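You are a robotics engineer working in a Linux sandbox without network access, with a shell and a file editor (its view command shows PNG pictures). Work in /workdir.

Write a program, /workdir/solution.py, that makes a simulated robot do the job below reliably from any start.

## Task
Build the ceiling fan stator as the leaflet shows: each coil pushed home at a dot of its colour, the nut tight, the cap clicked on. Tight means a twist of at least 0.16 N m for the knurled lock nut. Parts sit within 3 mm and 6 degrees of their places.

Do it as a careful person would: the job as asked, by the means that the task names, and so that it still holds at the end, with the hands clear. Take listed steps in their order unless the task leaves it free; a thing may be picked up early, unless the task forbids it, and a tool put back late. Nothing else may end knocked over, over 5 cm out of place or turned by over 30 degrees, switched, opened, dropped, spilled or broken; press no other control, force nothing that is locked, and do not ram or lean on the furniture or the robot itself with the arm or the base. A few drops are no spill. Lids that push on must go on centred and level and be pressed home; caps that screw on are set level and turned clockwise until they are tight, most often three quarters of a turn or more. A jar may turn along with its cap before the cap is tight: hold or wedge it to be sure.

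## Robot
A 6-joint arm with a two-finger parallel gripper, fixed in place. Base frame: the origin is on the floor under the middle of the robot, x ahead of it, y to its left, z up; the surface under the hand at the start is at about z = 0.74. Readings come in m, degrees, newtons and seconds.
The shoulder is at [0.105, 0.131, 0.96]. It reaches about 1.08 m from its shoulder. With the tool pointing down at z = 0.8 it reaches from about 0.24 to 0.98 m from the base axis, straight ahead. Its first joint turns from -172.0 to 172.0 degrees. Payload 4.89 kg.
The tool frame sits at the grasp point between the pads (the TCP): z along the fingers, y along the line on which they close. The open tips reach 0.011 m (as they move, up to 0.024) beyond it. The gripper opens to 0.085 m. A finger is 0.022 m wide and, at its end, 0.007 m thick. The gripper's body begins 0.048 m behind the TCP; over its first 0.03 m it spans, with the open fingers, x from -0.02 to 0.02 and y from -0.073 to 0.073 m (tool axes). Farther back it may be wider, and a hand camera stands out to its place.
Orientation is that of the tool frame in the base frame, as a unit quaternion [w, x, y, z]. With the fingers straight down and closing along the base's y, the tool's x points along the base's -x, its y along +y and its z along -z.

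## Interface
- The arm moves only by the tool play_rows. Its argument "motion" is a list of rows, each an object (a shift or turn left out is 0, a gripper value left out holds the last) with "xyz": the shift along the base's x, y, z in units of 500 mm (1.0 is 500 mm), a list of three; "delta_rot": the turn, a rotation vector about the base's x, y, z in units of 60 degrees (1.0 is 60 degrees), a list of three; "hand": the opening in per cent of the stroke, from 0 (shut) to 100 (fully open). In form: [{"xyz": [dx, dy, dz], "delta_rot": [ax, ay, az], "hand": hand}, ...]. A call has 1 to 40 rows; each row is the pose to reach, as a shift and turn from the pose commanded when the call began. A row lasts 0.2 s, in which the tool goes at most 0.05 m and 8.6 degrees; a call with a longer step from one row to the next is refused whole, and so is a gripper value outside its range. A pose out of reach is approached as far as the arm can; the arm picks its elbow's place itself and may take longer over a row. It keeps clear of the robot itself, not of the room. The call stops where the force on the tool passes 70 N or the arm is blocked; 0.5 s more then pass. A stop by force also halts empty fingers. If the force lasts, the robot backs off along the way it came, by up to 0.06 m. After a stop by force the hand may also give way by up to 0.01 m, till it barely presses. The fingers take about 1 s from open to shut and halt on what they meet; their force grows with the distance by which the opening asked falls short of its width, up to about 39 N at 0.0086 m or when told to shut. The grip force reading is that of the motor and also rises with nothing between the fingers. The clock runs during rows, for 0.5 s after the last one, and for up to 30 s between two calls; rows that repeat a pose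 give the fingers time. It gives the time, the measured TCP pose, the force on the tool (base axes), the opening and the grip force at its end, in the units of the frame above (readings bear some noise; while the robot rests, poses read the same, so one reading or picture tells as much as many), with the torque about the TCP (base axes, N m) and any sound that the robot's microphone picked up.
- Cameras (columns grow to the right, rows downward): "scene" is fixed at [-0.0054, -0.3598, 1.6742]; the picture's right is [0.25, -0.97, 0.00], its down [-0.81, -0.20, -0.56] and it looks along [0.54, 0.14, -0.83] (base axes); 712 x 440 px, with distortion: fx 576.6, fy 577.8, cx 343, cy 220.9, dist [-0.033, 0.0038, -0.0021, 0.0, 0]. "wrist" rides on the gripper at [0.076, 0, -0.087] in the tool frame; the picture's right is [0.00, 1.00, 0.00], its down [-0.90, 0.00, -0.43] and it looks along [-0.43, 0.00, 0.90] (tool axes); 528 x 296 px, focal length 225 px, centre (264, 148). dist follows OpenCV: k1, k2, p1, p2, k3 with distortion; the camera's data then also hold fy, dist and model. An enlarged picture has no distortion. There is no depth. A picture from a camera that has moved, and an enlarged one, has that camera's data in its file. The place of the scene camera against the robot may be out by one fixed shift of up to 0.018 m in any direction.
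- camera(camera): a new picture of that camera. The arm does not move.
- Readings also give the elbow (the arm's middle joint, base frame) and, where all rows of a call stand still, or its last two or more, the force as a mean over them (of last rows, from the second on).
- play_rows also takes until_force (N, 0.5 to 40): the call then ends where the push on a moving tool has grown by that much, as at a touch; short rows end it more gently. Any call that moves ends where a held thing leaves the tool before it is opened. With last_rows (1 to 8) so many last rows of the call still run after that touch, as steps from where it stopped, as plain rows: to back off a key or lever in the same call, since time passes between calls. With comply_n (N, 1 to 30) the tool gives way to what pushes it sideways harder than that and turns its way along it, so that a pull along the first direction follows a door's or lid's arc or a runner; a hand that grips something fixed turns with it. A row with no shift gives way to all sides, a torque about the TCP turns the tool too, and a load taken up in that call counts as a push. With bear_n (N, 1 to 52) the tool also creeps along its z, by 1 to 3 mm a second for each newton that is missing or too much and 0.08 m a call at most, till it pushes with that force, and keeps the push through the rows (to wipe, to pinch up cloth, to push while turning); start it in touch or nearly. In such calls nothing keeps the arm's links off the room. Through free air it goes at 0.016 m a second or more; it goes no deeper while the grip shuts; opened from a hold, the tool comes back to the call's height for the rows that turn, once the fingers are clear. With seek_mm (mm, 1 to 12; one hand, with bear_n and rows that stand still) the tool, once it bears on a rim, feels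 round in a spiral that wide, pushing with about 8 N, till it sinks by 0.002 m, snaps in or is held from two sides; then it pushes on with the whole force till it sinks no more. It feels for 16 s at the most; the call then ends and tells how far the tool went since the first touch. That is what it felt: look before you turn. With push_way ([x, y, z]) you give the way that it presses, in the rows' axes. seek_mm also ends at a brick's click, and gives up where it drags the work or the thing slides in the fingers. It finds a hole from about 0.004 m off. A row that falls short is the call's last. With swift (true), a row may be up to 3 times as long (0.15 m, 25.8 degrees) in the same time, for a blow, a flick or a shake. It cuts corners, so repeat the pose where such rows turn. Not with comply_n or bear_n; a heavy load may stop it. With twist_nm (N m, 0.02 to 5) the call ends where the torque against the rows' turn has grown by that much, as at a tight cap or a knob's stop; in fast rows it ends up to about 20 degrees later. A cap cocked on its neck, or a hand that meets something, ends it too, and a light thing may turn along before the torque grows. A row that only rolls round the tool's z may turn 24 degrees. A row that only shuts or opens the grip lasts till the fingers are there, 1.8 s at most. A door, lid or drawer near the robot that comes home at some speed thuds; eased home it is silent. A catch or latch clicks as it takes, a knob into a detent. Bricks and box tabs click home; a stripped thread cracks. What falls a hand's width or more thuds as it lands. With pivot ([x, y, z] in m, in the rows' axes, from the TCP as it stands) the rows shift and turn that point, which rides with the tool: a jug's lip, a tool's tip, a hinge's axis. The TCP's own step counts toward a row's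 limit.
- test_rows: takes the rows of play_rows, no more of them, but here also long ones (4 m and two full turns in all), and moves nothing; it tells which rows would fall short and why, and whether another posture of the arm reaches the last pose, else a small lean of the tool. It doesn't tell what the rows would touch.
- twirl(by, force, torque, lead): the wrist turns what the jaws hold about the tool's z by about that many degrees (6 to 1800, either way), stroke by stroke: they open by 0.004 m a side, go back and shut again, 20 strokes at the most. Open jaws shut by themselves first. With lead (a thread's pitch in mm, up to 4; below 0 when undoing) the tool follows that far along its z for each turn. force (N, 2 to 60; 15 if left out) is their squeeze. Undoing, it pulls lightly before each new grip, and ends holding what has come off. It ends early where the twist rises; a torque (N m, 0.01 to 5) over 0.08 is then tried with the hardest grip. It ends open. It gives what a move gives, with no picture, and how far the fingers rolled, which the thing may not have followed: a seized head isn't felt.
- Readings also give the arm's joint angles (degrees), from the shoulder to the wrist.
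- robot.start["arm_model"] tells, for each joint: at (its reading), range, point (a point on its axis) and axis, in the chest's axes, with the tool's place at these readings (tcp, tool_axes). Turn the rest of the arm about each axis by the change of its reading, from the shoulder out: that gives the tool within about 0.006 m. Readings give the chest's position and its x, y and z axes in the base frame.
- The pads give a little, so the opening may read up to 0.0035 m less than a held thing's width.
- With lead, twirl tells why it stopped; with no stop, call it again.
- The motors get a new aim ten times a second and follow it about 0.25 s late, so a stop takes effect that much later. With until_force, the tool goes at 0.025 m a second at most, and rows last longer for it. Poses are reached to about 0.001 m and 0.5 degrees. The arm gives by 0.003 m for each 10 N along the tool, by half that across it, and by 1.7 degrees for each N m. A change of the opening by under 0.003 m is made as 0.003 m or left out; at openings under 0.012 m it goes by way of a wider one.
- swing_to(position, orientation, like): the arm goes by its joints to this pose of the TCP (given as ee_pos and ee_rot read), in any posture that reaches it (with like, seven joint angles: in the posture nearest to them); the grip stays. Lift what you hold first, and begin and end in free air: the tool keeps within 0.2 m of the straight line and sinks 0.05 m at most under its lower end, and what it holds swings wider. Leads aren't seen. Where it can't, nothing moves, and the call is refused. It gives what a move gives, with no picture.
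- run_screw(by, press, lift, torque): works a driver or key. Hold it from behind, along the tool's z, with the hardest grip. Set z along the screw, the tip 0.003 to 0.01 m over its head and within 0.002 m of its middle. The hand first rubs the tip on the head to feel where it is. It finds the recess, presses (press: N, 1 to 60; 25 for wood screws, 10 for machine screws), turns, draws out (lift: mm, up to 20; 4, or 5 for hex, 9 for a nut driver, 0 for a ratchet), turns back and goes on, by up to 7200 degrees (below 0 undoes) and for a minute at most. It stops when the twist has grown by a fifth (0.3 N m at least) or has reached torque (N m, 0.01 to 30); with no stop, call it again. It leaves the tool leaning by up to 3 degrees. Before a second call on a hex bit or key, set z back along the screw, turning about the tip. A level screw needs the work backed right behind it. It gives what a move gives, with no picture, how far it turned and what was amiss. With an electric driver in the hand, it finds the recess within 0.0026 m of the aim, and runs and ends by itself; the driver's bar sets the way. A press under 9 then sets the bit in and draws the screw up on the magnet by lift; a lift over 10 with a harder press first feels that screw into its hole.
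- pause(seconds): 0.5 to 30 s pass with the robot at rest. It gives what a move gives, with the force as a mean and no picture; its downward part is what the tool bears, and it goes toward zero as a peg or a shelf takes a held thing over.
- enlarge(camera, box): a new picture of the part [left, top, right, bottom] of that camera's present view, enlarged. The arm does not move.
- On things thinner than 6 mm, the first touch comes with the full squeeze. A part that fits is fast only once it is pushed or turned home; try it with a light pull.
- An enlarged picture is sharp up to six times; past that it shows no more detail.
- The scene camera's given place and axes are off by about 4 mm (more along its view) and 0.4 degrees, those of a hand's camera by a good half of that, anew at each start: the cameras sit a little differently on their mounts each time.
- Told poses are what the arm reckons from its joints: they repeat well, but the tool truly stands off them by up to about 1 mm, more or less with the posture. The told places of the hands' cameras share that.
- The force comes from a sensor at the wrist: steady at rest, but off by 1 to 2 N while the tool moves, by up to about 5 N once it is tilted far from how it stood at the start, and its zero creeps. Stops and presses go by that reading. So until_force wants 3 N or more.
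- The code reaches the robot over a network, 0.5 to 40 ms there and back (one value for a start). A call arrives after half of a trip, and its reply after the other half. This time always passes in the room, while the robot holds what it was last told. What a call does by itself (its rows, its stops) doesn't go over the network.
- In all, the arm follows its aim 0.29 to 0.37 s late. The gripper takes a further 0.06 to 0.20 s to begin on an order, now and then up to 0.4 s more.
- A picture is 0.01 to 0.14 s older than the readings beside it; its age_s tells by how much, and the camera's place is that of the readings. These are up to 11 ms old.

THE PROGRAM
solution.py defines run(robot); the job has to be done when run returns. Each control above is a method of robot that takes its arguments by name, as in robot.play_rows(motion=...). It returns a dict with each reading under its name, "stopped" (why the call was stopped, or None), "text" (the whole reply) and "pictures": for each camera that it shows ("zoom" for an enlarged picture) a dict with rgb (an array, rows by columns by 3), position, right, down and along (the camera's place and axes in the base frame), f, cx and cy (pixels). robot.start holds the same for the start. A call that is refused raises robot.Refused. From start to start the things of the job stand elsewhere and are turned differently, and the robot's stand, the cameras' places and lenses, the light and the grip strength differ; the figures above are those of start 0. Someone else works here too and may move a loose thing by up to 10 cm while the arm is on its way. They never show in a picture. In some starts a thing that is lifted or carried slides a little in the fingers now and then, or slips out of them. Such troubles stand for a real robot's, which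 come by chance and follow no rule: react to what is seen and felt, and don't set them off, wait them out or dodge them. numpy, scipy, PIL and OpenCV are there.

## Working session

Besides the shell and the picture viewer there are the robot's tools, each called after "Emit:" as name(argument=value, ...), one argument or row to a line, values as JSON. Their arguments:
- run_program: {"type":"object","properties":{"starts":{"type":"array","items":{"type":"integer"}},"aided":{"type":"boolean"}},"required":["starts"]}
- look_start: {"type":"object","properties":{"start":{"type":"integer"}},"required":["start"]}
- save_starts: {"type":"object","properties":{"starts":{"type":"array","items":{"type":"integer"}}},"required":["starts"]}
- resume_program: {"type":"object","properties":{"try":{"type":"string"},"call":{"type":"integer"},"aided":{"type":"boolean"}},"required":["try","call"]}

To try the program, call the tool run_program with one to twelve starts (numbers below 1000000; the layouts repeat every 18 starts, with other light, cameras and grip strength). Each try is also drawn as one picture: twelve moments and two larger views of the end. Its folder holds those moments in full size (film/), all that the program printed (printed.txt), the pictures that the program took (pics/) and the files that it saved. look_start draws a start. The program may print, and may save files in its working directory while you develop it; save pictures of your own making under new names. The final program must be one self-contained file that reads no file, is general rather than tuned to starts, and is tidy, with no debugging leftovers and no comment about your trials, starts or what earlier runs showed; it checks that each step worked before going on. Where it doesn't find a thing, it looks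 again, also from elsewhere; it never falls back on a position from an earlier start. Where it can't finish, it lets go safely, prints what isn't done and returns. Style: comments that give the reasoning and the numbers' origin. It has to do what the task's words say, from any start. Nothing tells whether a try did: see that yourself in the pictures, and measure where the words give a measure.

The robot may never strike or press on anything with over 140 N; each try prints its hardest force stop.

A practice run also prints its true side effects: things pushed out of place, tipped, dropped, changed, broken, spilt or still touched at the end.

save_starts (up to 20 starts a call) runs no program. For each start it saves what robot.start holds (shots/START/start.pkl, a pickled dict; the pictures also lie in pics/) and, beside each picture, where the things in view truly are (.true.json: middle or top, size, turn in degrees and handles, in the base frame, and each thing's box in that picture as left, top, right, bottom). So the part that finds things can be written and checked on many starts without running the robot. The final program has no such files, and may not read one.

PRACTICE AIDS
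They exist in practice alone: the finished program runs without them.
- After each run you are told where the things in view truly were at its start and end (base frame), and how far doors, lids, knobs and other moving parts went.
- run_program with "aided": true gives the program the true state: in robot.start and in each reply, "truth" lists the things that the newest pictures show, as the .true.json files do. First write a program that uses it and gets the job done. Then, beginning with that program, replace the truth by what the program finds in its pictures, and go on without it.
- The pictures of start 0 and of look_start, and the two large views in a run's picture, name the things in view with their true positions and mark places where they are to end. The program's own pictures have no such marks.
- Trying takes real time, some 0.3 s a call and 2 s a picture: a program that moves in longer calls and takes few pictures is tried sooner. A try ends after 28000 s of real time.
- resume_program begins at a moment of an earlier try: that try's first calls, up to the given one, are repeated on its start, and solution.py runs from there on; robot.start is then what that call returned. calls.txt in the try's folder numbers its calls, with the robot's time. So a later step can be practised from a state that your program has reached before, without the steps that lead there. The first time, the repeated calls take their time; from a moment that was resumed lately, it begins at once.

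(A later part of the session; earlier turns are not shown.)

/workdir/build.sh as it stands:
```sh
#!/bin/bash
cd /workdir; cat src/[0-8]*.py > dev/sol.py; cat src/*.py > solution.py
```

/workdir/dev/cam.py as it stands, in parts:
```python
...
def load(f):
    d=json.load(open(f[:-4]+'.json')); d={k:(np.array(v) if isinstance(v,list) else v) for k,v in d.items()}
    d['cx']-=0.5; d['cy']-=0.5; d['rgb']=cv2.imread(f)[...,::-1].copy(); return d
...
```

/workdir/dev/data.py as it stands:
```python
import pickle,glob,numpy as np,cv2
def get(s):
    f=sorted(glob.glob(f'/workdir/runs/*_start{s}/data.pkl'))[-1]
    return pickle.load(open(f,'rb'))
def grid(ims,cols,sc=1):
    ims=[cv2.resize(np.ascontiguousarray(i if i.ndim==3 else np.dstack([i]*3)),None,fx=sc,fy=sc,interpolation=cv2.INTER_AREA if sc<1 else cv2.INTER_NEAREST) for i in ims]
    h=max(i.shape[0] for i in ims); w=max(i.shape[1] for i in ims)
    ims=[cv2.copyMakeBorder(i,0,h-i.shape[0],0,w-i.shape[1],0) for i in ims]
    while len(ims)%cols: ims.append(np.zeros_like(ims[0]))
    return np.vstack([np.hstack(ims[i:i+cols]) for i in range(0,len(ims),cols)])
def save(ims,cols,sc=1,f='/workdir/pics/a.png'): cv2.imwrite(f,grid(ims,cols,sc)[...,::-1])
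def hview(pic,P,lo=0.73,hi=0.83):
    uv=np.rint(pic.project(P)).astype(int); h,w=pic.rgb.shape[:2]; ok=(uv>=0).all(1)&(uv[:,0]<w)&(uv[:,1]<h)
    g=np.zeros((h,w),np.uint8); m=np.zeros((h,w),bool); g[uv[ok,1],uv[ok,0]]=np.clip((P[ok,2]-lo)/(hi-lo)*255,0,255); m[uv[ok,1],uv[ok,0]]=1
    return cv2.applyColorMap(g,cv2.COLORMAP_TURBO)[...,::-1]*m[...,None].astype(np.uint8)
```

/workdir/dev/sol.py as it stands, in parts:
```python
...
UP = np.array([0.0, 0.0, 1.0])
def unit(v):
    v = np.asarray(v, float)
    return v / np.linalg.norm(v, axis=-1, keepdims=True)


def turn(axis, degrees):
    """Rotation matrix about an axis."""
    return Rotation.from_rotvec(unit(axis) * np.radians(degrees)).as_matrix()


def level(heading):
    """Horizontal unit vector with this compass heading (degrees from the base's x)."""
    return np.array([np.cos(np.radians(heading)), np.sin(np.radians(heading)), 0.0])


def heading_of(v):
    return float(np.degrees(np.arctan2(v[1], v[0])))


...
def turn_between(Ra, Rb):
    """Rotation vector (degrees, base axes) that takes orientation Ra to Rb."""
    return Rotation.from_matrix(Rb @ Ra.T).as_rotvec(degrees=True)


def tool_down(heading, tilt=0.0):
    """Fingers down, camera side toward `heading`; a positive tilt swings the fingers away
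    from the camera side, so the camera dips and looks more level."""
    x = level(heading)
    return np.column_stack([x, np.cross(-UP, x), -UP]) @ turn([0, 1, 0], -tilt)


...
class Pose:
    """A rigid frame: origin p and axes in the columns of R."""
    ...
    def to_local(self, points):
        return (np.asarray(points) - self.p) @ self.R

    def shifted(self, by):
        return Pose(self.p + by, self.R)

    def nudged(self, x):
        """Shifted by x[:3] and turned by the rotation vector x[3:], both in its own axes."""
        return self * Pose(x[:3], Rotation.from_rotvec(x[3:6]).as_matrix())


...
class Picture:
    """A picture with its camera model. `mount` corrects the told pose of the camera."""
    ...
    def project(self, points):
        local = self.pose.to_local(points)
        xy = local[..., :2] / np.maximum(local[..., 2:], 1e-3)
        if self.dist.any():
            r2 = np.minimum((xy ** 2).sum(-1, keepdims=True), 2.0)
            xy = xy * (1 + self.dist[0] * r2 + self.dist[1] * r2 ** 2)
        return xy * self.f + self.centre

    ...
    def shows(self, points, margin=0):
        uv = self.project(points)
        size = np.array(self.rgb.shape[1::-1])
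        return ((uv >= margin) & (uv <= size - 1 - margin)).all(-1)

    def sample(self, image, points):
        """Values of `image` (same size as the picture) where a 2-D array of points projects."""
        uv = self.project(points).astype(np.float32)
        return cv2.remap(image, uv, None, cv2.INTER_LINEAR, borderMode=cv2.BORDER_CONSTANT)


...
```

View /workdir/pics/a.png

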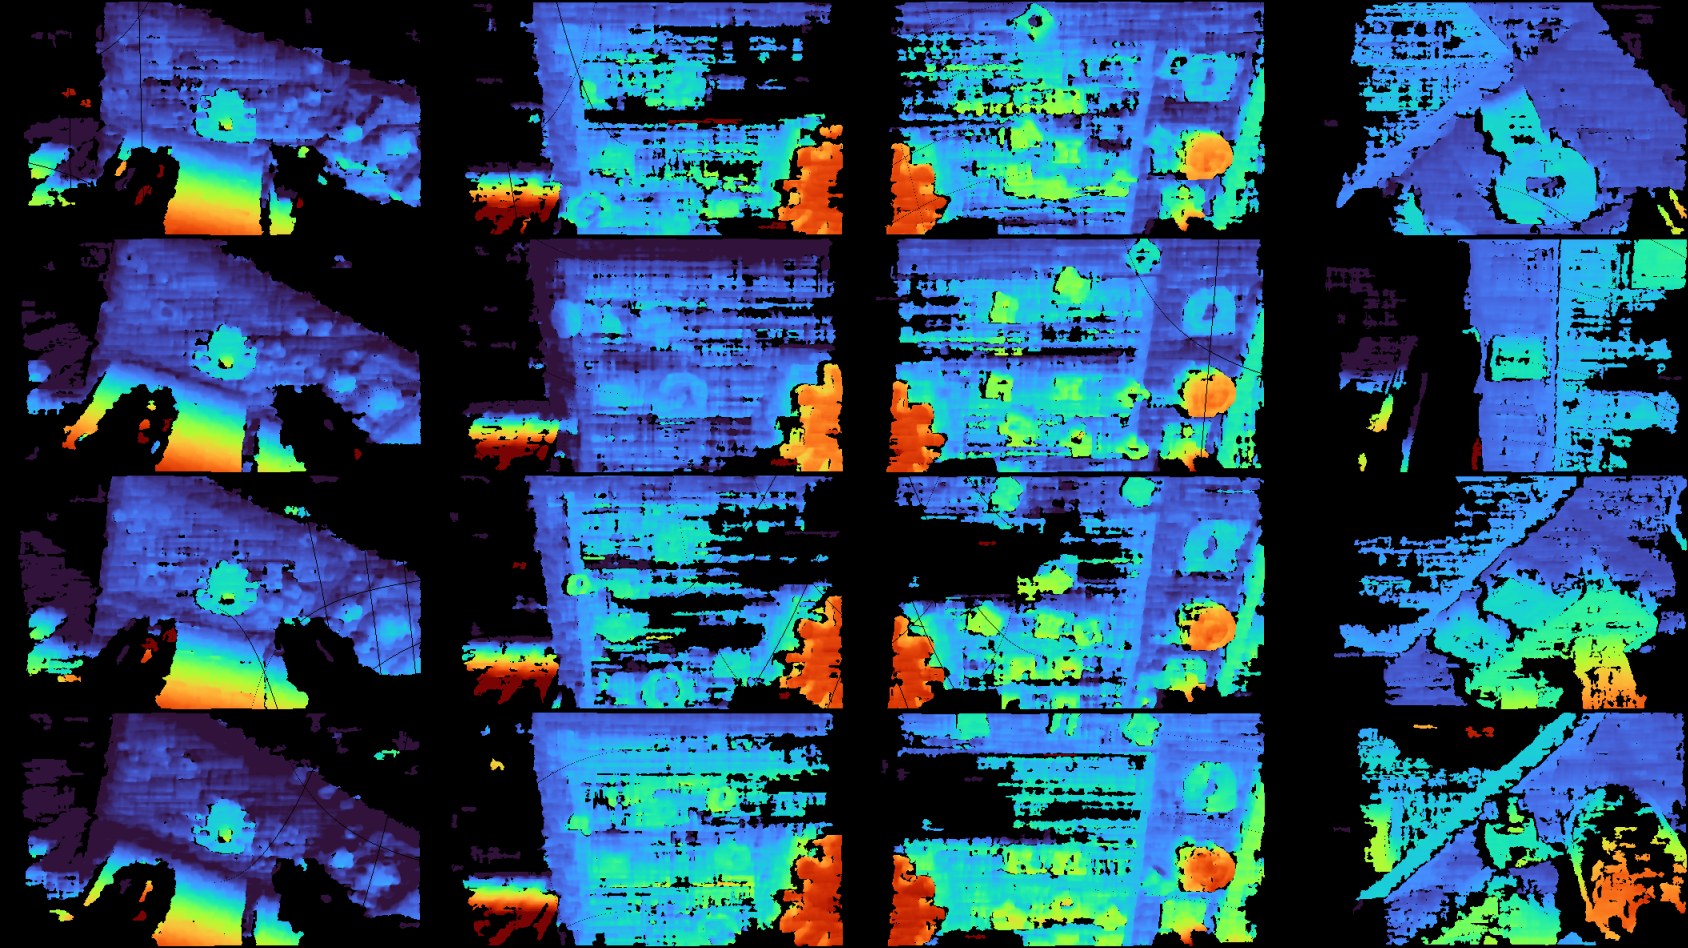

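```bash
cd /workdir
cat > src/30_stator.py <<'EOF'
# ---------------------------------------------------------------- finding the stator
TABLE_Z = 0.74       # given with the task
CORE_HEIGHT = 0.0757  # top of the core's dots over the table
DOT_RING, DOT_RADIUS = 0.040, 0.005
DOT_COLOURS = ("red", "red", "yellow", "yellow", "blue", "blue") * 2  # anticlockwise from above


def level_grid(centre, half, step):
    """Square grid of points round `centre`, at its height; rows run along y, columns along x."""
    offsets = np.arange(-half, half + step / 2, step)
    x, y = np.meshgrid(centre[0] + offsets, centre[1] + offsets)
    return np.dstack([x, y, np.full_like(x, centre[2])])


def dot_contrasts(rgb):
    r, g, b = np.moveaxis(rgb.astype(np.float32), -1, 0)
    return {"red": r - np.maximum(g, b), "yellow": np.minimum(r, g) - b, "blue": b - np.maximum(r, g)}


def dot_places(centre, phase):
    return centre + DOT_RING * np.array([level(phase + 30 * k) for k in range(12)])


def find_dot_ring(picture, centre, half):
    """Search the level of `centre` for the ring of coloured dots.

    Returns (score, centre, phase), the phase being the heading of the first red dot. The score
    is near 1 when all twelve dots stand out."""
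    step = 0.002
    grid = level_grid(centre, half + DOT_RING, step)
    flat = picture.sample(picture.rgb, grid)
    light = cv2.GaussianBlur(flat.max(-1).astype(np.float32), (0, 0), 8) + 10
    spots = {}
    for name, contrast in dot_contrasts(flat).items():
        spot = cv2.GaussianBlur(contrast, (0, 0), 1.2) - cv2.GaussianBlur(contrast, (0, 0), 3.5)
        spots[name] = np.clip(spot / light / 0.08, -1, 1)
    best = (-1.0, centre, 0.0)
    for phase in range(0, 180, 5):
        shifts = np.rint(dot_places(np.zeros(3), phase)[:, 1::-1] / step).astype(int)
        score = sum(np.roll(spots[name], -shift, (0, 1)) for name, shift in zip(DOT_COLOURS, shifts)) / 12
        score = cv2.GaussianBlur(score, (0, 0), 1.0)
        at = np.unravel_index(score.argmax(), score.shape)
        if score[at] > best[0]:
            best = (float(score[at]), grid[at], float(phase))
    return best


def dot_pixels(picture, centre, phase):
    """{dot number: pixel of its middle} for the dots that show whole and round."""
    found, step = {}, 0.00025
    for k, place in enumerate(dot_places(centre, phase)):
        grid = level_grid(place, 2 * DOT_RADIUS, step)
        if not picture.shows(grid[::20, ::20]).all():
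            continue
        contrast = dot_contrasts(picture.sample(picture.rgb, grid))[DOT_COLOURS[k]]
        mid = len(grid) // 2
        dot, core = np.median(contrast[mid - 8:mid + 8, mid - 8:mid + 8]), np.percentile(contrast, 25)
        labels, _ = ndimage.label(contrast > (dot + core) / 2)
        blob = labels == labels[mid, mid]
        if dot - core < 10 or labels[mid, mid] == 0:
            continue
        radii = 2 * np.sqrt(np.linalg.eigvalsh(np.cov(grid[blob][:, :2].T)))
        if 0.85 * DOT_RADIUS < radii[0] and radii[1] < min(1.2 * DOT_RADIUS, 1.1 * radii[0]):
            found[k] = picture.project(grid[blob].mean(0))
    return found


def adjust_bundle(views, centre, phase, mount):
    """Fit the stator's place and the hand camera's mounting error to the dots seen in `views`.

    Returns (centre, phase, mount, rms error in pixels)."""
    def errors(x):
        places = dot_places(x[6:9], np.degrees(x[9]))
        misses = []
        for picture, dots in views:
            picture.pose = picture.told.nudged(x[:6])
            misses.append(picture.project(places[list(dots)]) - np.array(list(dots.values())))
        # The mount is off by about 2.5 mm and 0.25 degrees; the arm's own errors cost 0.5 px.
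        return np.concatenate([np.concatenate(misses).ravel() / 0.5, x[:3] / 0.0025, x[3:6] / 0.0044])

    fit = least_squares(errors, np.r_[mount, centre, np.radians(phase)], loss="soft_l1", x_scale=1e-3)
    rms = 0.5 * np.sqrt(np.mean(errors(fit.x)[:-6] ** 2))
    return fit.x[6:9], float(np.degrees(fit.x[9])), fit.x[:6], rms


EOF
./build.sh; cd dev; python3 - <<'EOF'
from data import *
from sol import *
import time,json
np.set_printoptions(precision=4,suppress=True)
for s in list(range(18))+[18,19,34,36,1000,500001]:
    d=pickle.load(open(f'../shots/{s}/start.pkl','rb')); w=[t for t in json.load(open(f'../shots/{s}/pics/000_scene.true.json'))['things'] if 'washer' in t['name']][0]
    c=np.array(w['centre'][:2])+[.2017,.1725]; o=[]
    for cam in ('scene','wrist'):
        t=time.time(); sc,cc,ph=find_dot_ring(Picture(d['pictures'][cam]),np.array([.55,0,.8157]),.6); o+=[round(sc,2),np.rint((cc[:2]-c)*1000),ph]
    print(s,*o)
print(time.time()-t)
for s in (0,16,11,6):
    d=get(s); V=[]
    for l in d['log']:
        if l[0]=='stator':
            p=Picture(l[1]); sc,c,ph=find_dot_ring(p,d['c']+[.01,0,0],.04); V.append((p,dot_pixels(p,c,ph))); print(round(sc,2),len(V[-1][1]),end='; ')
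    c,ph,m,rms=adjust_bundle(V,c,ph,np.zeros(6)); print(c,d['c'],round(ph,2),m*1000,rms)
EOF
```

```text
0 0.96 [ 0. 16.] 45.0 0.92 [-2.  2.] 45.0
1 0.98 [ 6. 16.] 45.0 0.99 [-2.  2.] 45.0
2 0.99 [-16.   4.] 45.0 0.99 [12. -2.] 45.0
3 0.92 [0. 2.] 45.0 0.99 [ 6. -8.] 45.0
4 0.99 [  2. -11.] 45.0 0.54 [194. 173.] 35.0
5 0.89 [-21.  -4.] 45.0 0.94 [-3. -0.] 45.0
6 0.9 [5. 1.] 45.0 0.85 [-1.  1.] 45.0
7 0.98 [-20.  -2.] 45.0 0.89 [-4.  4.] 45.0
8 0.97 [-6.  4.] 45.0 0.95 [ 2. -0.] 45.0
9 0.92 [3. 4.] 45.0 0.95 [ 3. -0.] 45.0
10 0.96 [ 5. 18.] 45.0 0.95 [1. 6.] 45.0
11 0.95 [-7.  8.] 45.0 0.98 [-5.  2.] 45.0
12 0.98 [  3. -11.] 45.0 0.98 [-3.  1.] 45.0
13 0.91 [-6.  3.] 45.0 0.99 [-4.  3.] 45.0
14 0.93 [-20.  12.] 45.0 0.99 [ 0. -0.] 45.0
15 0.91 [-2. 12.] 45.0 0.81 [2. 2.] 45.0
16 0.95 [-7. -0.] 45.0 0.98 [-1.  2.] 45.0
17 0.99 [6. 6.] 45.0 0.95 [4. 6.] 45.0
18 0.95 [10.  2.] 45.0 0.99 [-2. -0.] 45.0
19 0.91 [-2. 22.] 45.0 0.49 [-10. 286.] 165.0
34 0.98 [-3. 16.] 45.0 0.5 [  1. 116.] 10.0
36 0.99 [-4. 18.] 45.0 0.65 [-10.  -0.] 45.0
1000 0.95 [ 9. 16.] 45.0 0.98 [-1.  2.] 45.0
500001 0.98 [ 2. 18.] 45.0 0.91 [-2. -0.] 45.0
0.11264848709106445
0.98 10; 0.99 12; 0.92 11; [ 0.5932 -0.3115  0.8146] [ 0.5937 -0.3115  0.816 ] 45.12 [-1.2994  0.2297 -1.1871 -0.0352  2.7429  0.2405] 0.07648150855383923
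0.96 11; 0.99 12; 0.92 11; [ 0.6644 -0.2404  0.8155] [ 0.6647 -0.2415  0.816 ] 45.16 [-2.3363 -0.0405  2.5242 -0.7652  7.2145 -0.4479] 0.09770468123801374
0.98 10; 0.99 12; 0.91 11; [ 0.7706 -0.3466  0.8168] [ 0.7707 -0.3475  0.816 ] 45.12 [-2.1026  3.1192  1.2818 -3.5904  1.4404  0.5233] 0.0636518943315246
0.96 11; 0.99 12; 0.91 11; [ 0.7707 -0.2759  0.817 ] [ 0.7707 -0.2765  0.816 ] 45.06 [-0.5125  1.1791 -0.4271  1.7387  0.5754 -0.0543] 0.1347538732596953
```

```bash
cd /workdir; cat > src/40_arm.py <<'EOF'
# ---------------------------------------------------------------- the arm
OPEN = 0.085
CAMERA_AT = np.array([0.076, 0.0, -0.087])  # in the tool frame
ROLL_LIMIT = 168.0   # the last joint turns 175 degrees either way; some is kept for corrections


def tip_reach(opening):
    """How far the finger tips stand beyond the TCP. They ride on 57.5 mm links, which gives
    the stated 11 mm when open and 24 mm when shut."""
    return np.sqrt(0.0575 ** 2 - (opening / 2 - 0.0055) ** 2) - 0.033


class Kinematics:
    """Closed-form inverse kinematics (elbow up, wrist unflipped) from robot.start["arm_model"]."""

    def __init__(self, start):
        model = start["arm_model"]
        base, shoulder, _, elbow, wrist1, wrist2, _ = np.array(model["point"]) + start["chest position"]
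        across, wrist2_axis = np.array(model["axis"])[[1, 5]]
        tcp, tool_z = np.array(model["tcp"]) + start["chest position"], np.array(model["tool_axes"])[2]
        self.base = np.array([base[0], base[1], shoulder[2]])
        self.upper_arm = np.linalg.norm(np.cross(elbow - shoulder, across))
        self.forearm = np.linalg.norm(np.cross(wrist1 - elbow, across))
        self.side = (wrist2 - base) @ across
        self.wrist = abs((tcp - wrist2) @ wrist2_axis)
        self.hand = (tcp - wrist2) @ tool_z

    def solve(self, pose):
        """(roll of the last joint, points along the arm from hand to elbow), or None."""
        z = pose.R[:, 2]
        centre = pose.p - self.hand * z
        span = np.linalg.norm((centre - self.base)[:2])
        if span < 2 * self.side:
            return None
        ahead = level(heading_of(centre - self.base) - np.degrees(np.arcsin(self.side / span)))
        across = np.cross(UP, ahead)
        if abs(z @ across) > 0.94:   # within 20 degrees of the wrist's singular posture
            return None
        wrist2 = centre - self.wrist * unit(np.cross(z, across))
        wrist1 = wrist2 - self.side * across
        reach = wrist1 - self.base
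        length = np.linalg.norm(reach)
        # The last 8 mm of reach are left unused: the straight elbow could not correct anything.
        if not 0.25 < length < self.upper_arm + self.forearm - 0.008:
            return None
        along = (self.upper_arm ** 2 - self.forearm ** 2 + length ** 2) / (2 * length)
        lift = np.sqrt(self.upper_arm ** 2 - along ** 2)
        elbow = self.base + unit(reach) * along + np.cross(unit(reach), across) * lift
        roll = np.degrees(np.arctan2(pose.R[:, 0] @ across, pose.R[:, 1] @ across))
        return float(roll), np.array([centre, wrist2, wrist1, elbow])

    def reaches(self, pose):
        solved = self.solve(pose)
        return solved is not None and abs(solved[0]) <= ROLL_LIMIT

    def with_roll(self, p, z, roll):
        """The pose at p whose fingers point along z, with the last joint at `roll`."""
        centre = p - self.hand * z
        span = max(np.linalg.norm((centre - self.base)[:2]), self.side)
        across = level(heading_of(centre - self.base) - np.degrees(np.arcsin(self.side / span)) + 90)
        y = unit(across - z * (z @ across))
        return Pose(p, turn(z, roll) @ np.column_stack([np.cross(y, z), y, z]))

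    def roll_of(self, pose):
        rest = self.with_roll(pose.p, pose.R[:, 2], 0.0).R
        return float(np.degrees(np.arctan2(pose.R[:, 0] @ rest[:, 1], pose.R[:, 0] @ rest[:, 0])))


class Arm:
    """Absolute poses on top of play_rows, whose rows count from the commanded pose."""

    def __init__(self, robot):
        self.robot = robot
        self.kinematics = Kinematics(robot.start)
        self.reading = robot.start
        self.aim = self.pose
        self.aim_sure = True
        self.grip = OPEN

    @property
    def pose(self):
        w, x, y, z = self.reading["ee_rot"]
        return Pose(self.reading["ee_pos"], Rotation.from_quat([x, y, z, w]).as_matrix())

    @property
    def opening(self):
        return self.reading["opening"]

    @property
    def force(self):
        return np.array(self.reading.get("mean force", self.reading["force"]))

    def take(self, reply):
        """Note the reply of a call after which the commanded pose is only roughly known."""
        self.reading, self.aim_sure = reply, False
        self.aim = self.pose
        return reply

    def play(self, poses, grip=None, **options):
        """Run one row per pose. Returns False if the robot stopped short."""
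        self.grip = self.grip if grip is None else float(np.clip(grip, 0, OPEN))
        while poses:
            # A rotation vector flips at half a turn, so a call ends before that.
            turns = [turn_between(self.aim.R, pose.R) for pose in poses[:40]]
            count = next((i for i, t in enumerate(turns) if np.linalg.norm(t) > 165), len(turns))
            rows = [{"xyz": ((pose.p - self.aim.p) / 0.5).tolist(), "delta_rot": (t / 60).tolist(),
                     "hand": 100 * self.grip / OPEN} for pose, t in zip(poses[:count], turns)]
            self.reading = self.robot.play_rows(motion=rows, **options)
            if self.reading["stopped"] or {"comply_n", "bear_n"} & set(options):
                self.take(self.reading)
                if self.reading["stopped"]:
                    return False
            else:
                self.aim = poses[count - 1]
            poses = poses[count:]
        return True

    def line(self, start, end, step=0.048, turn_step=8.2):
        """Poses on a straight line. The last joint is interpolated by its angle, so that it never
        takes the short way round through its stop."""
        za, zb = start.R[:, 2], end.R[:, 2]
        ra, rb = self.kinematics.roll_of(start), self.kinematics.roll_of(end)
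        count = max(1, int(np.ceil(np.linalg.norm(end.p - start.p) / step - 1e-6)))
        while True:
            poses = [self.kinematics.with_roll(start.p + (end.p - start.p) * s, unit(za + (zb - za) * s),
                                               ra + (rb - ra) * s) for s in np.arange(1, count + 1) / count]
            worst = max(np.linalg.norm(turn_between(a.R, b.R)) for a, b in zip([start] + poses, poses))
            if worst <= turn_step:
                return poses
            count = max(count + 1, int(count * worst / turn_step))

    def move(self, *waypoints, grip=None, step=0.048, rest=0, **options):
        """Straight lines through the waypoints, then `rest` rows standing still."""
        poses = []
        for waypoint in waypoints:
            poses += self.line(poses[-1] if poses else self.aim, waypoint, step)
        return self.play(poses + poses[-1:] * rest, grip, **options)

    def settle_at(self, *waypoints, grip=None, step=0.048):
        """Move through free air and come to rest. There the measured pose equals the commanded
        one, which removes what a stop by force has left unknown."""
        if not self.move(*waypoints, grip=grip, step=step, rest=2):
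            return False
        if not self.aim_sure or np.linalg.norm(self.pose.p - self.aim.p) > 0.001:
            self.aim, self.aim_sure = self.pose, True
            if np.linalg.norm(self.pose.p - waypoints[-1].p) > 0.0005:
                return self.move(waypoints[-1], rest=1)
        return True

    def set_grip(self, opening, rest=0):
        self.play([self.aim] * (1 + rest), opening)
        return self.opening


EOF
./build.sh; cd dev; python3 - <<'EOF'
from data import *
from sol import *
for s in (0,11):
    d=get(s); K=Kinematics(d['start']); print(vars(K))
    for l in d['log'][:13:2]:
        w,x,y,z=l[3]; P=Pose(l[2],Rotation.from_quat([x,y,z,w]).as_matrix()); r=K.solve(P); print(r and round(r[0],1),round(K.roll_of(P),1),l[4])
    print(K.solve(Pose(d['start']['ee_pos'],tool_down(180)))[1],d['start']['elbow'])
print(tool_down(135,25)[:,2])
EOF
```

```text
{'base': array([5.980e-02, 1.000e-04, 9.599e-01]), 'upper_arm': np.float64(0.4249956934867367), 'forearm': np.float64(0.392007629651592), 'side': np.float64(0.13397149), 'wrist': np.float64(0.09995275000000002), 'hand': np.float64(0.24196522)}
-23.7 -23.7 [-51.2, -1.5, 0.0, 88.5, 86.6, 89.8, -23.7]
-74.8 -74.8 [-47.3, 14.8, 0.0, 94.2, 108.5, 90.6, -74.8]
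41.4 41.4 [-41.4, 18.8, 0.0, 97.5, 115.9, 89.4, 41.5]
-18.5 -18.5 [-63.5, 7.4, 0.0, 104.6, 112.0, 90.2, -18.4]
27.1 27.1 [-18.0, 23.6, 0.0, 83.4, 106.9, 90.2, 27.1]
-9.6 -9.6 [-7.5, 29.8, 0.0, 93.3, 122.5, 90.2, -9.6]
-9.7 -9.7 [-11.7, 36.6, 0.0, 81.8, 117.7, 90.0, -9.7]
[[ 0.5596     -0.0299      1.36756522]
 [ 0.46506708  0.0025666   1.36756522]
 [ 0.42155054 -0.12414043  1.36756522]
 [ 0.0511575   0.0030682   1.38479744]] [0.0531, 0.0099, 1.385]
{'base': array([0.06, 0.  , 0.96]), 'upper_arm': np.float64(0.4249891330147225), 'forearm': np.float64(0.3919811445320853), 'side': np.float64(0.13401216000000002), 'wrist': np.float64(0.09996443999999999), 'hand': np.float64(0.24208772)}
-16.9 -16.9 [-41.3, 23.3, 0.0, 58.8, 82.0, 90.0, -16.9]
-70.1 -70.1 [-39.2, 38.6, 0.0, 58.6, 96.8, 90.5, -70.1]
44.9 44.9 [-34.5, 41.7, 0.0, 61.4, 103.0, 89.7, 44.8]
-6.0 -6.0 [-51.1, 27.4, 0.0, 77.7, 105.1, 90.0, -6.0]
28.6 28.6 [-16.6, 52.4, 0.0, 35.4, 87.7, 90.0, 28.5]
-7.9 -7.9 [-16.0, 59.7, 0.0, 48.5, 127.6, 87.3, -8.0]
-7.6 -7.6 [-17.1, 65.6, 0.0, 36.6, 121.5, 87.4, -7.7]
[[ 0.5748     -0.2607      1.30948772]
 [ 0.49854559 -0.19606135  1.30948772]
 [ 0.41189113 -0.29828789  1.30948772]
 [ 0.1175181  -0.04875642  1.37824663]] [0.122, -0.0431, 1.3777]
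[ 0.29883624 -0.29883624 -0.90630779]
```

```bash
cd /workdir; cat > dev/exp1.py <<'EOF'
import pickle
def show(tag, r):
    print(tag, r['clock'], r['ee_pos'], r['force'], r['wrist_torque'], r['opening'], r['grip_force'], [l[:150] for l in r['text'].split('\n') if l.split(':')[0] not in ('clock','ee_pos','ee_rot','force','wrist_torque','opening','grip_force','joint angles','elbow','chest position','chest axes',"joints allow a turn about the tool's z of",'truth','mean force')])

def run(robot):
    a = Arm(robot); log = []; K = a.kinematics
    T = {(t['name'], tuple(t['centre'])): t for t in robot.start['truth']}
    mount = np.zeros(6)
    def snap(tag, X=None, k=1):
        if X is None: r = robot.camera(camera='wrist')
        else:
            cam = a.pose * Pose(CAMERA_AT, [[0, -.903, -.43], [1, 0, 0], [0, -.43, .903]])
            l = cam.to_local(X); u, v = l[:2] / l[2] * 225.3 + [264, 148]
            u = np.clip(u, 264 / k, 528 - 264 / k); v = np.clip(v, 148 / k, 296 - 148 / k)
            r = robot.enlarge(camera='wrist', box=[u - 264 / k, v - 148 / k, u + 264 / k, v + 148 / k])
        p = list(r['pictures'].values())[0]
        for t in r['truth']: T[(t['name'], tuple(t['centre']))] = t
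        log.append((tag, p, a.reading['ee_pos'], a.reading['ee_rot'], a.reading['joint angles'], a.aim.p, r['truth']))
        return Picture(p, mount)
    SIGHT = unit([-.225, 0, .974])
    def vp(X, d, h, tilt):
        R = tool_down(h, tilt); return Pose(X - R @ (SIGHT * d + CAMERA_AT), R)
    def pair(tag, X, d, h, k, base):
        for tilt in range(0, 50, 5):
            P = vp(X, d, h, tilt); Ps = [P.shifted(P.R[:, 1] * base * s) for s in (-.5, .5)]
            if all(K.reaches(q) for q in Ps): break
        for q in Ps:
            a.settle_at(q); snap(tag, X if k > 1 else None, k)
    sc, c, ph = find_dot_ring(Picture(robot.start['pictures']['scene']), np.array([.55, 0, .8157]), .6)
    hd = heading_of(c) + 180; views = []
    for d, h, tilt, k in ((.32, hd + 60, 0, 2.4), (.19, hd, 0, 1.5), (.26, hd, 28, 2), (.24, hd - 60, 0, 1.9)):
        a.settle_at(vp(c, d, h, tilt)); p = snap('stator', c, k)
        sc, c, ph = find_dot_ring(p, c, .04); views.append((p, dot_pixels(p, c, ph)))
    c, ph, mount, rms = adjust_bundle(views, c, ph, mount); print(c, ph, mount * 1000, rms)
    U, V = level(ph), level(ph + 90)
    x0 = round(robot.start['ee_pos'][0], 4)
    # touch a tooth
    P = Pose(c + level(ph + 90) * .066 + UP * (.0243 + .004), tool_down(ph + 90))
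    a.settle_at(P.shifted(UP * .08), grip=0.0); a.settle_at(P)
    a.move(P.shifted(-UP * .008), step=.001, until_force=4); show('touch', a.reading)
    r = robot.pause(seconds=0.5); show('touch', r); print('touch-c', r['ee_pos'][2] - c[2])
    a.settle_at(P.shifted(UP * .09), grip=OPEN)
    def tr(r, near, d=0.04):
        for t in r:
            if np.linalg.norm(np.array(t['centre']) - near) < d and 'core' not in t['name']: print('   ', t['name'], t['centre'], t['yaw'], t['tilt'], t['foot_top_z'])
    if x0 == 0.5596:
        k = np.array([0.672, -0.078, 0.766]); R = tool_down(45); e = level(ph); t = level(ph + 90)
        a.settle_at(Pose(k + UP * .1, R), grip=.04); a.settle_at(Pose(k + UP * .014, R)); a.set_grip(0); show('grip', a.reading)
        snap('hand', a.pose.p - UP * .014, 4); R = tool_down(ph)
        cc = np.array([c[0], c[1], .823])
        a.move(Pose(k + UP * .1, R), Pose(cc + e * .089 + UP * .05, R))
        for dt, dz in ((0, 0), (.0008, 0), (-.0008, 0), (.0014, 0), (-.0014, 0), (0, .0008), (0, -.0008), (0, .0014), (0, -.0014), (.002, 0), (0, .002), (0, -.002)):
            o = t * dt + UP * dz
            a.settle_at(Pose(cc + e * .088 + o, R)); p0 = a.pose.p - cc
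            ok = a.move(Pose(cc + e * .076 + o, R), step=.002, until_force=8); p1 = a.pose.p - cc
            print(dt, dz, 'pre', np.round([p0 @ t * 1000, p0[2] * 1000], 2), ok, np.round([p1 @ e * 1000, p1 @ t * 1000, p1[2] * 1000], 2), np.round([a.force @ e, a.force @ t, a.force[2]], 1))
        a.settle_at(Pose(cc + e * .088, R)); snap('hand', a.pose.p - UP * .014, 4)
        a.move(Pose(cc + e * .066, R), step=.004, until_force=8)
        for rr in np.arange(.065, .052, -.001):
            a.move(Pose(cc + e * rr, R), rest=2); print(round(rr, 4), round((a.pose.p - cc) @ e * 1000, 2), round(a.force @ e, 1), a.reading.get('sound'))
        snap('home', a.pose.p - UP * .014, 3); tr(log[-1][-1], a.pose.p)
        a.set_grip(.026); a.move(a.aim.shifted(UP * .06)); snap('home', cc + e * .06, 3); tr(log[-1][-1], cc + e * .06)
    elif x0 in (0.5457, 0.2826):
        seat = 0.8156; R = tool_down(135)
        for name, xy, z0, h, d, above in (('cup', [0.421, -0.570], .752, .011, .056, .004), ('spacer', [0.548, -0.433], .752, .02, .023, .008), ('bearing', [0.525, -0.504], .752, .011, .035, .002), ('washer', [0.392, -0.484], .762, .002, .028, -.002), ('nut', [0.385, -0.371], .752, .012, .034, .002)):
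            off = above + tip_reach(d); p = np.array([*xy, z0 + off])
            a.settle_at(Pose([p[0], p[1], 0.94], R), grip=d + 0.012); a.settle_at(Pose(p, R)); a.set_grip(0); show(name + ' grip', a.reading)
            a.settle_at(Pose([p[0], p[1], .90 + off], R), Pose([c[0], c[1], .89 + off], R))
            snap('hand', a.pose.p - UP * .018, 2.5); tr(log[-1][-1], a.pose.p)
            if name == 'bearing':
                for z in list(np.arange(.874, .862, -.002)) + list(np.arange(.860, seat - .008, -.005)):
                    a.move(Pose([c[0], c[1], z + off], R), step=.005); print(round(z, 4), round(a.pose.p[2] - off, 4), a.force, a.reading.get('sound'))
            else:
                a.move(Pose([c[0], c[1], seat + off - 0.002], R), step=.004, until_force=8); show('in', a.reading)
            print('bottom at', a.pose.p[2] - off)
            snap('in', a.pose.p - UP * .018, 2.5); tr(log[-1][-1], a.pose.p)
            if name == 'nut': break
            a.set_grip(d + .008); a.settle_at(Pose([c[0], c[1], .94], R))
            seat += h if name != 'cup' else 0.003
    else:
        def at(u, v): return np.array([c[0], c[1], .76]) + U * u + V * v
        pair('over', at(0, 0), .50, ph + 135, 1, .08)
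        for u, v in ((-.30, .11), (-.14, -.04), (.17, .13), (.345, -.05)): pair('survey', at(u, v), .36, ph + 135, 1.5, .05)
        for t in robot.camera(camera='scene')['truth']: T[(t['name'], tuple(t['centre']))] = t
        things = list({(t['name'], tuple(np.round(t['centre'], 2))): t for t in T.values()}.values())
        odd = [t for t in things if t['tilt'] and 'coil' in t['name']][:3]
        odd += [t for t in things if 'red coil' in t['name']][:1] + [t for t in things if 'yellow coil' in t['name']][:1]
        odd += [t for t in things if t['name'].split()[-1] in ('cup', 'spacer', 'bearing', 'washer', 'nut', 'cap')]
        for t in odd: pair(('near', t['name'], tuple(t['centre'])), np.array(t['centre']), .24, ph + 135, 2, .04)
    pickle.dump(dict(log=log, truth=list(T.values()), c=c, ph=ph, mount=mount, start=robot.start), open('data.pkl', 'wb'))
EOF
cat dev/sol.py dev/exp1.py > solution.py
```

```text
(no output)
```

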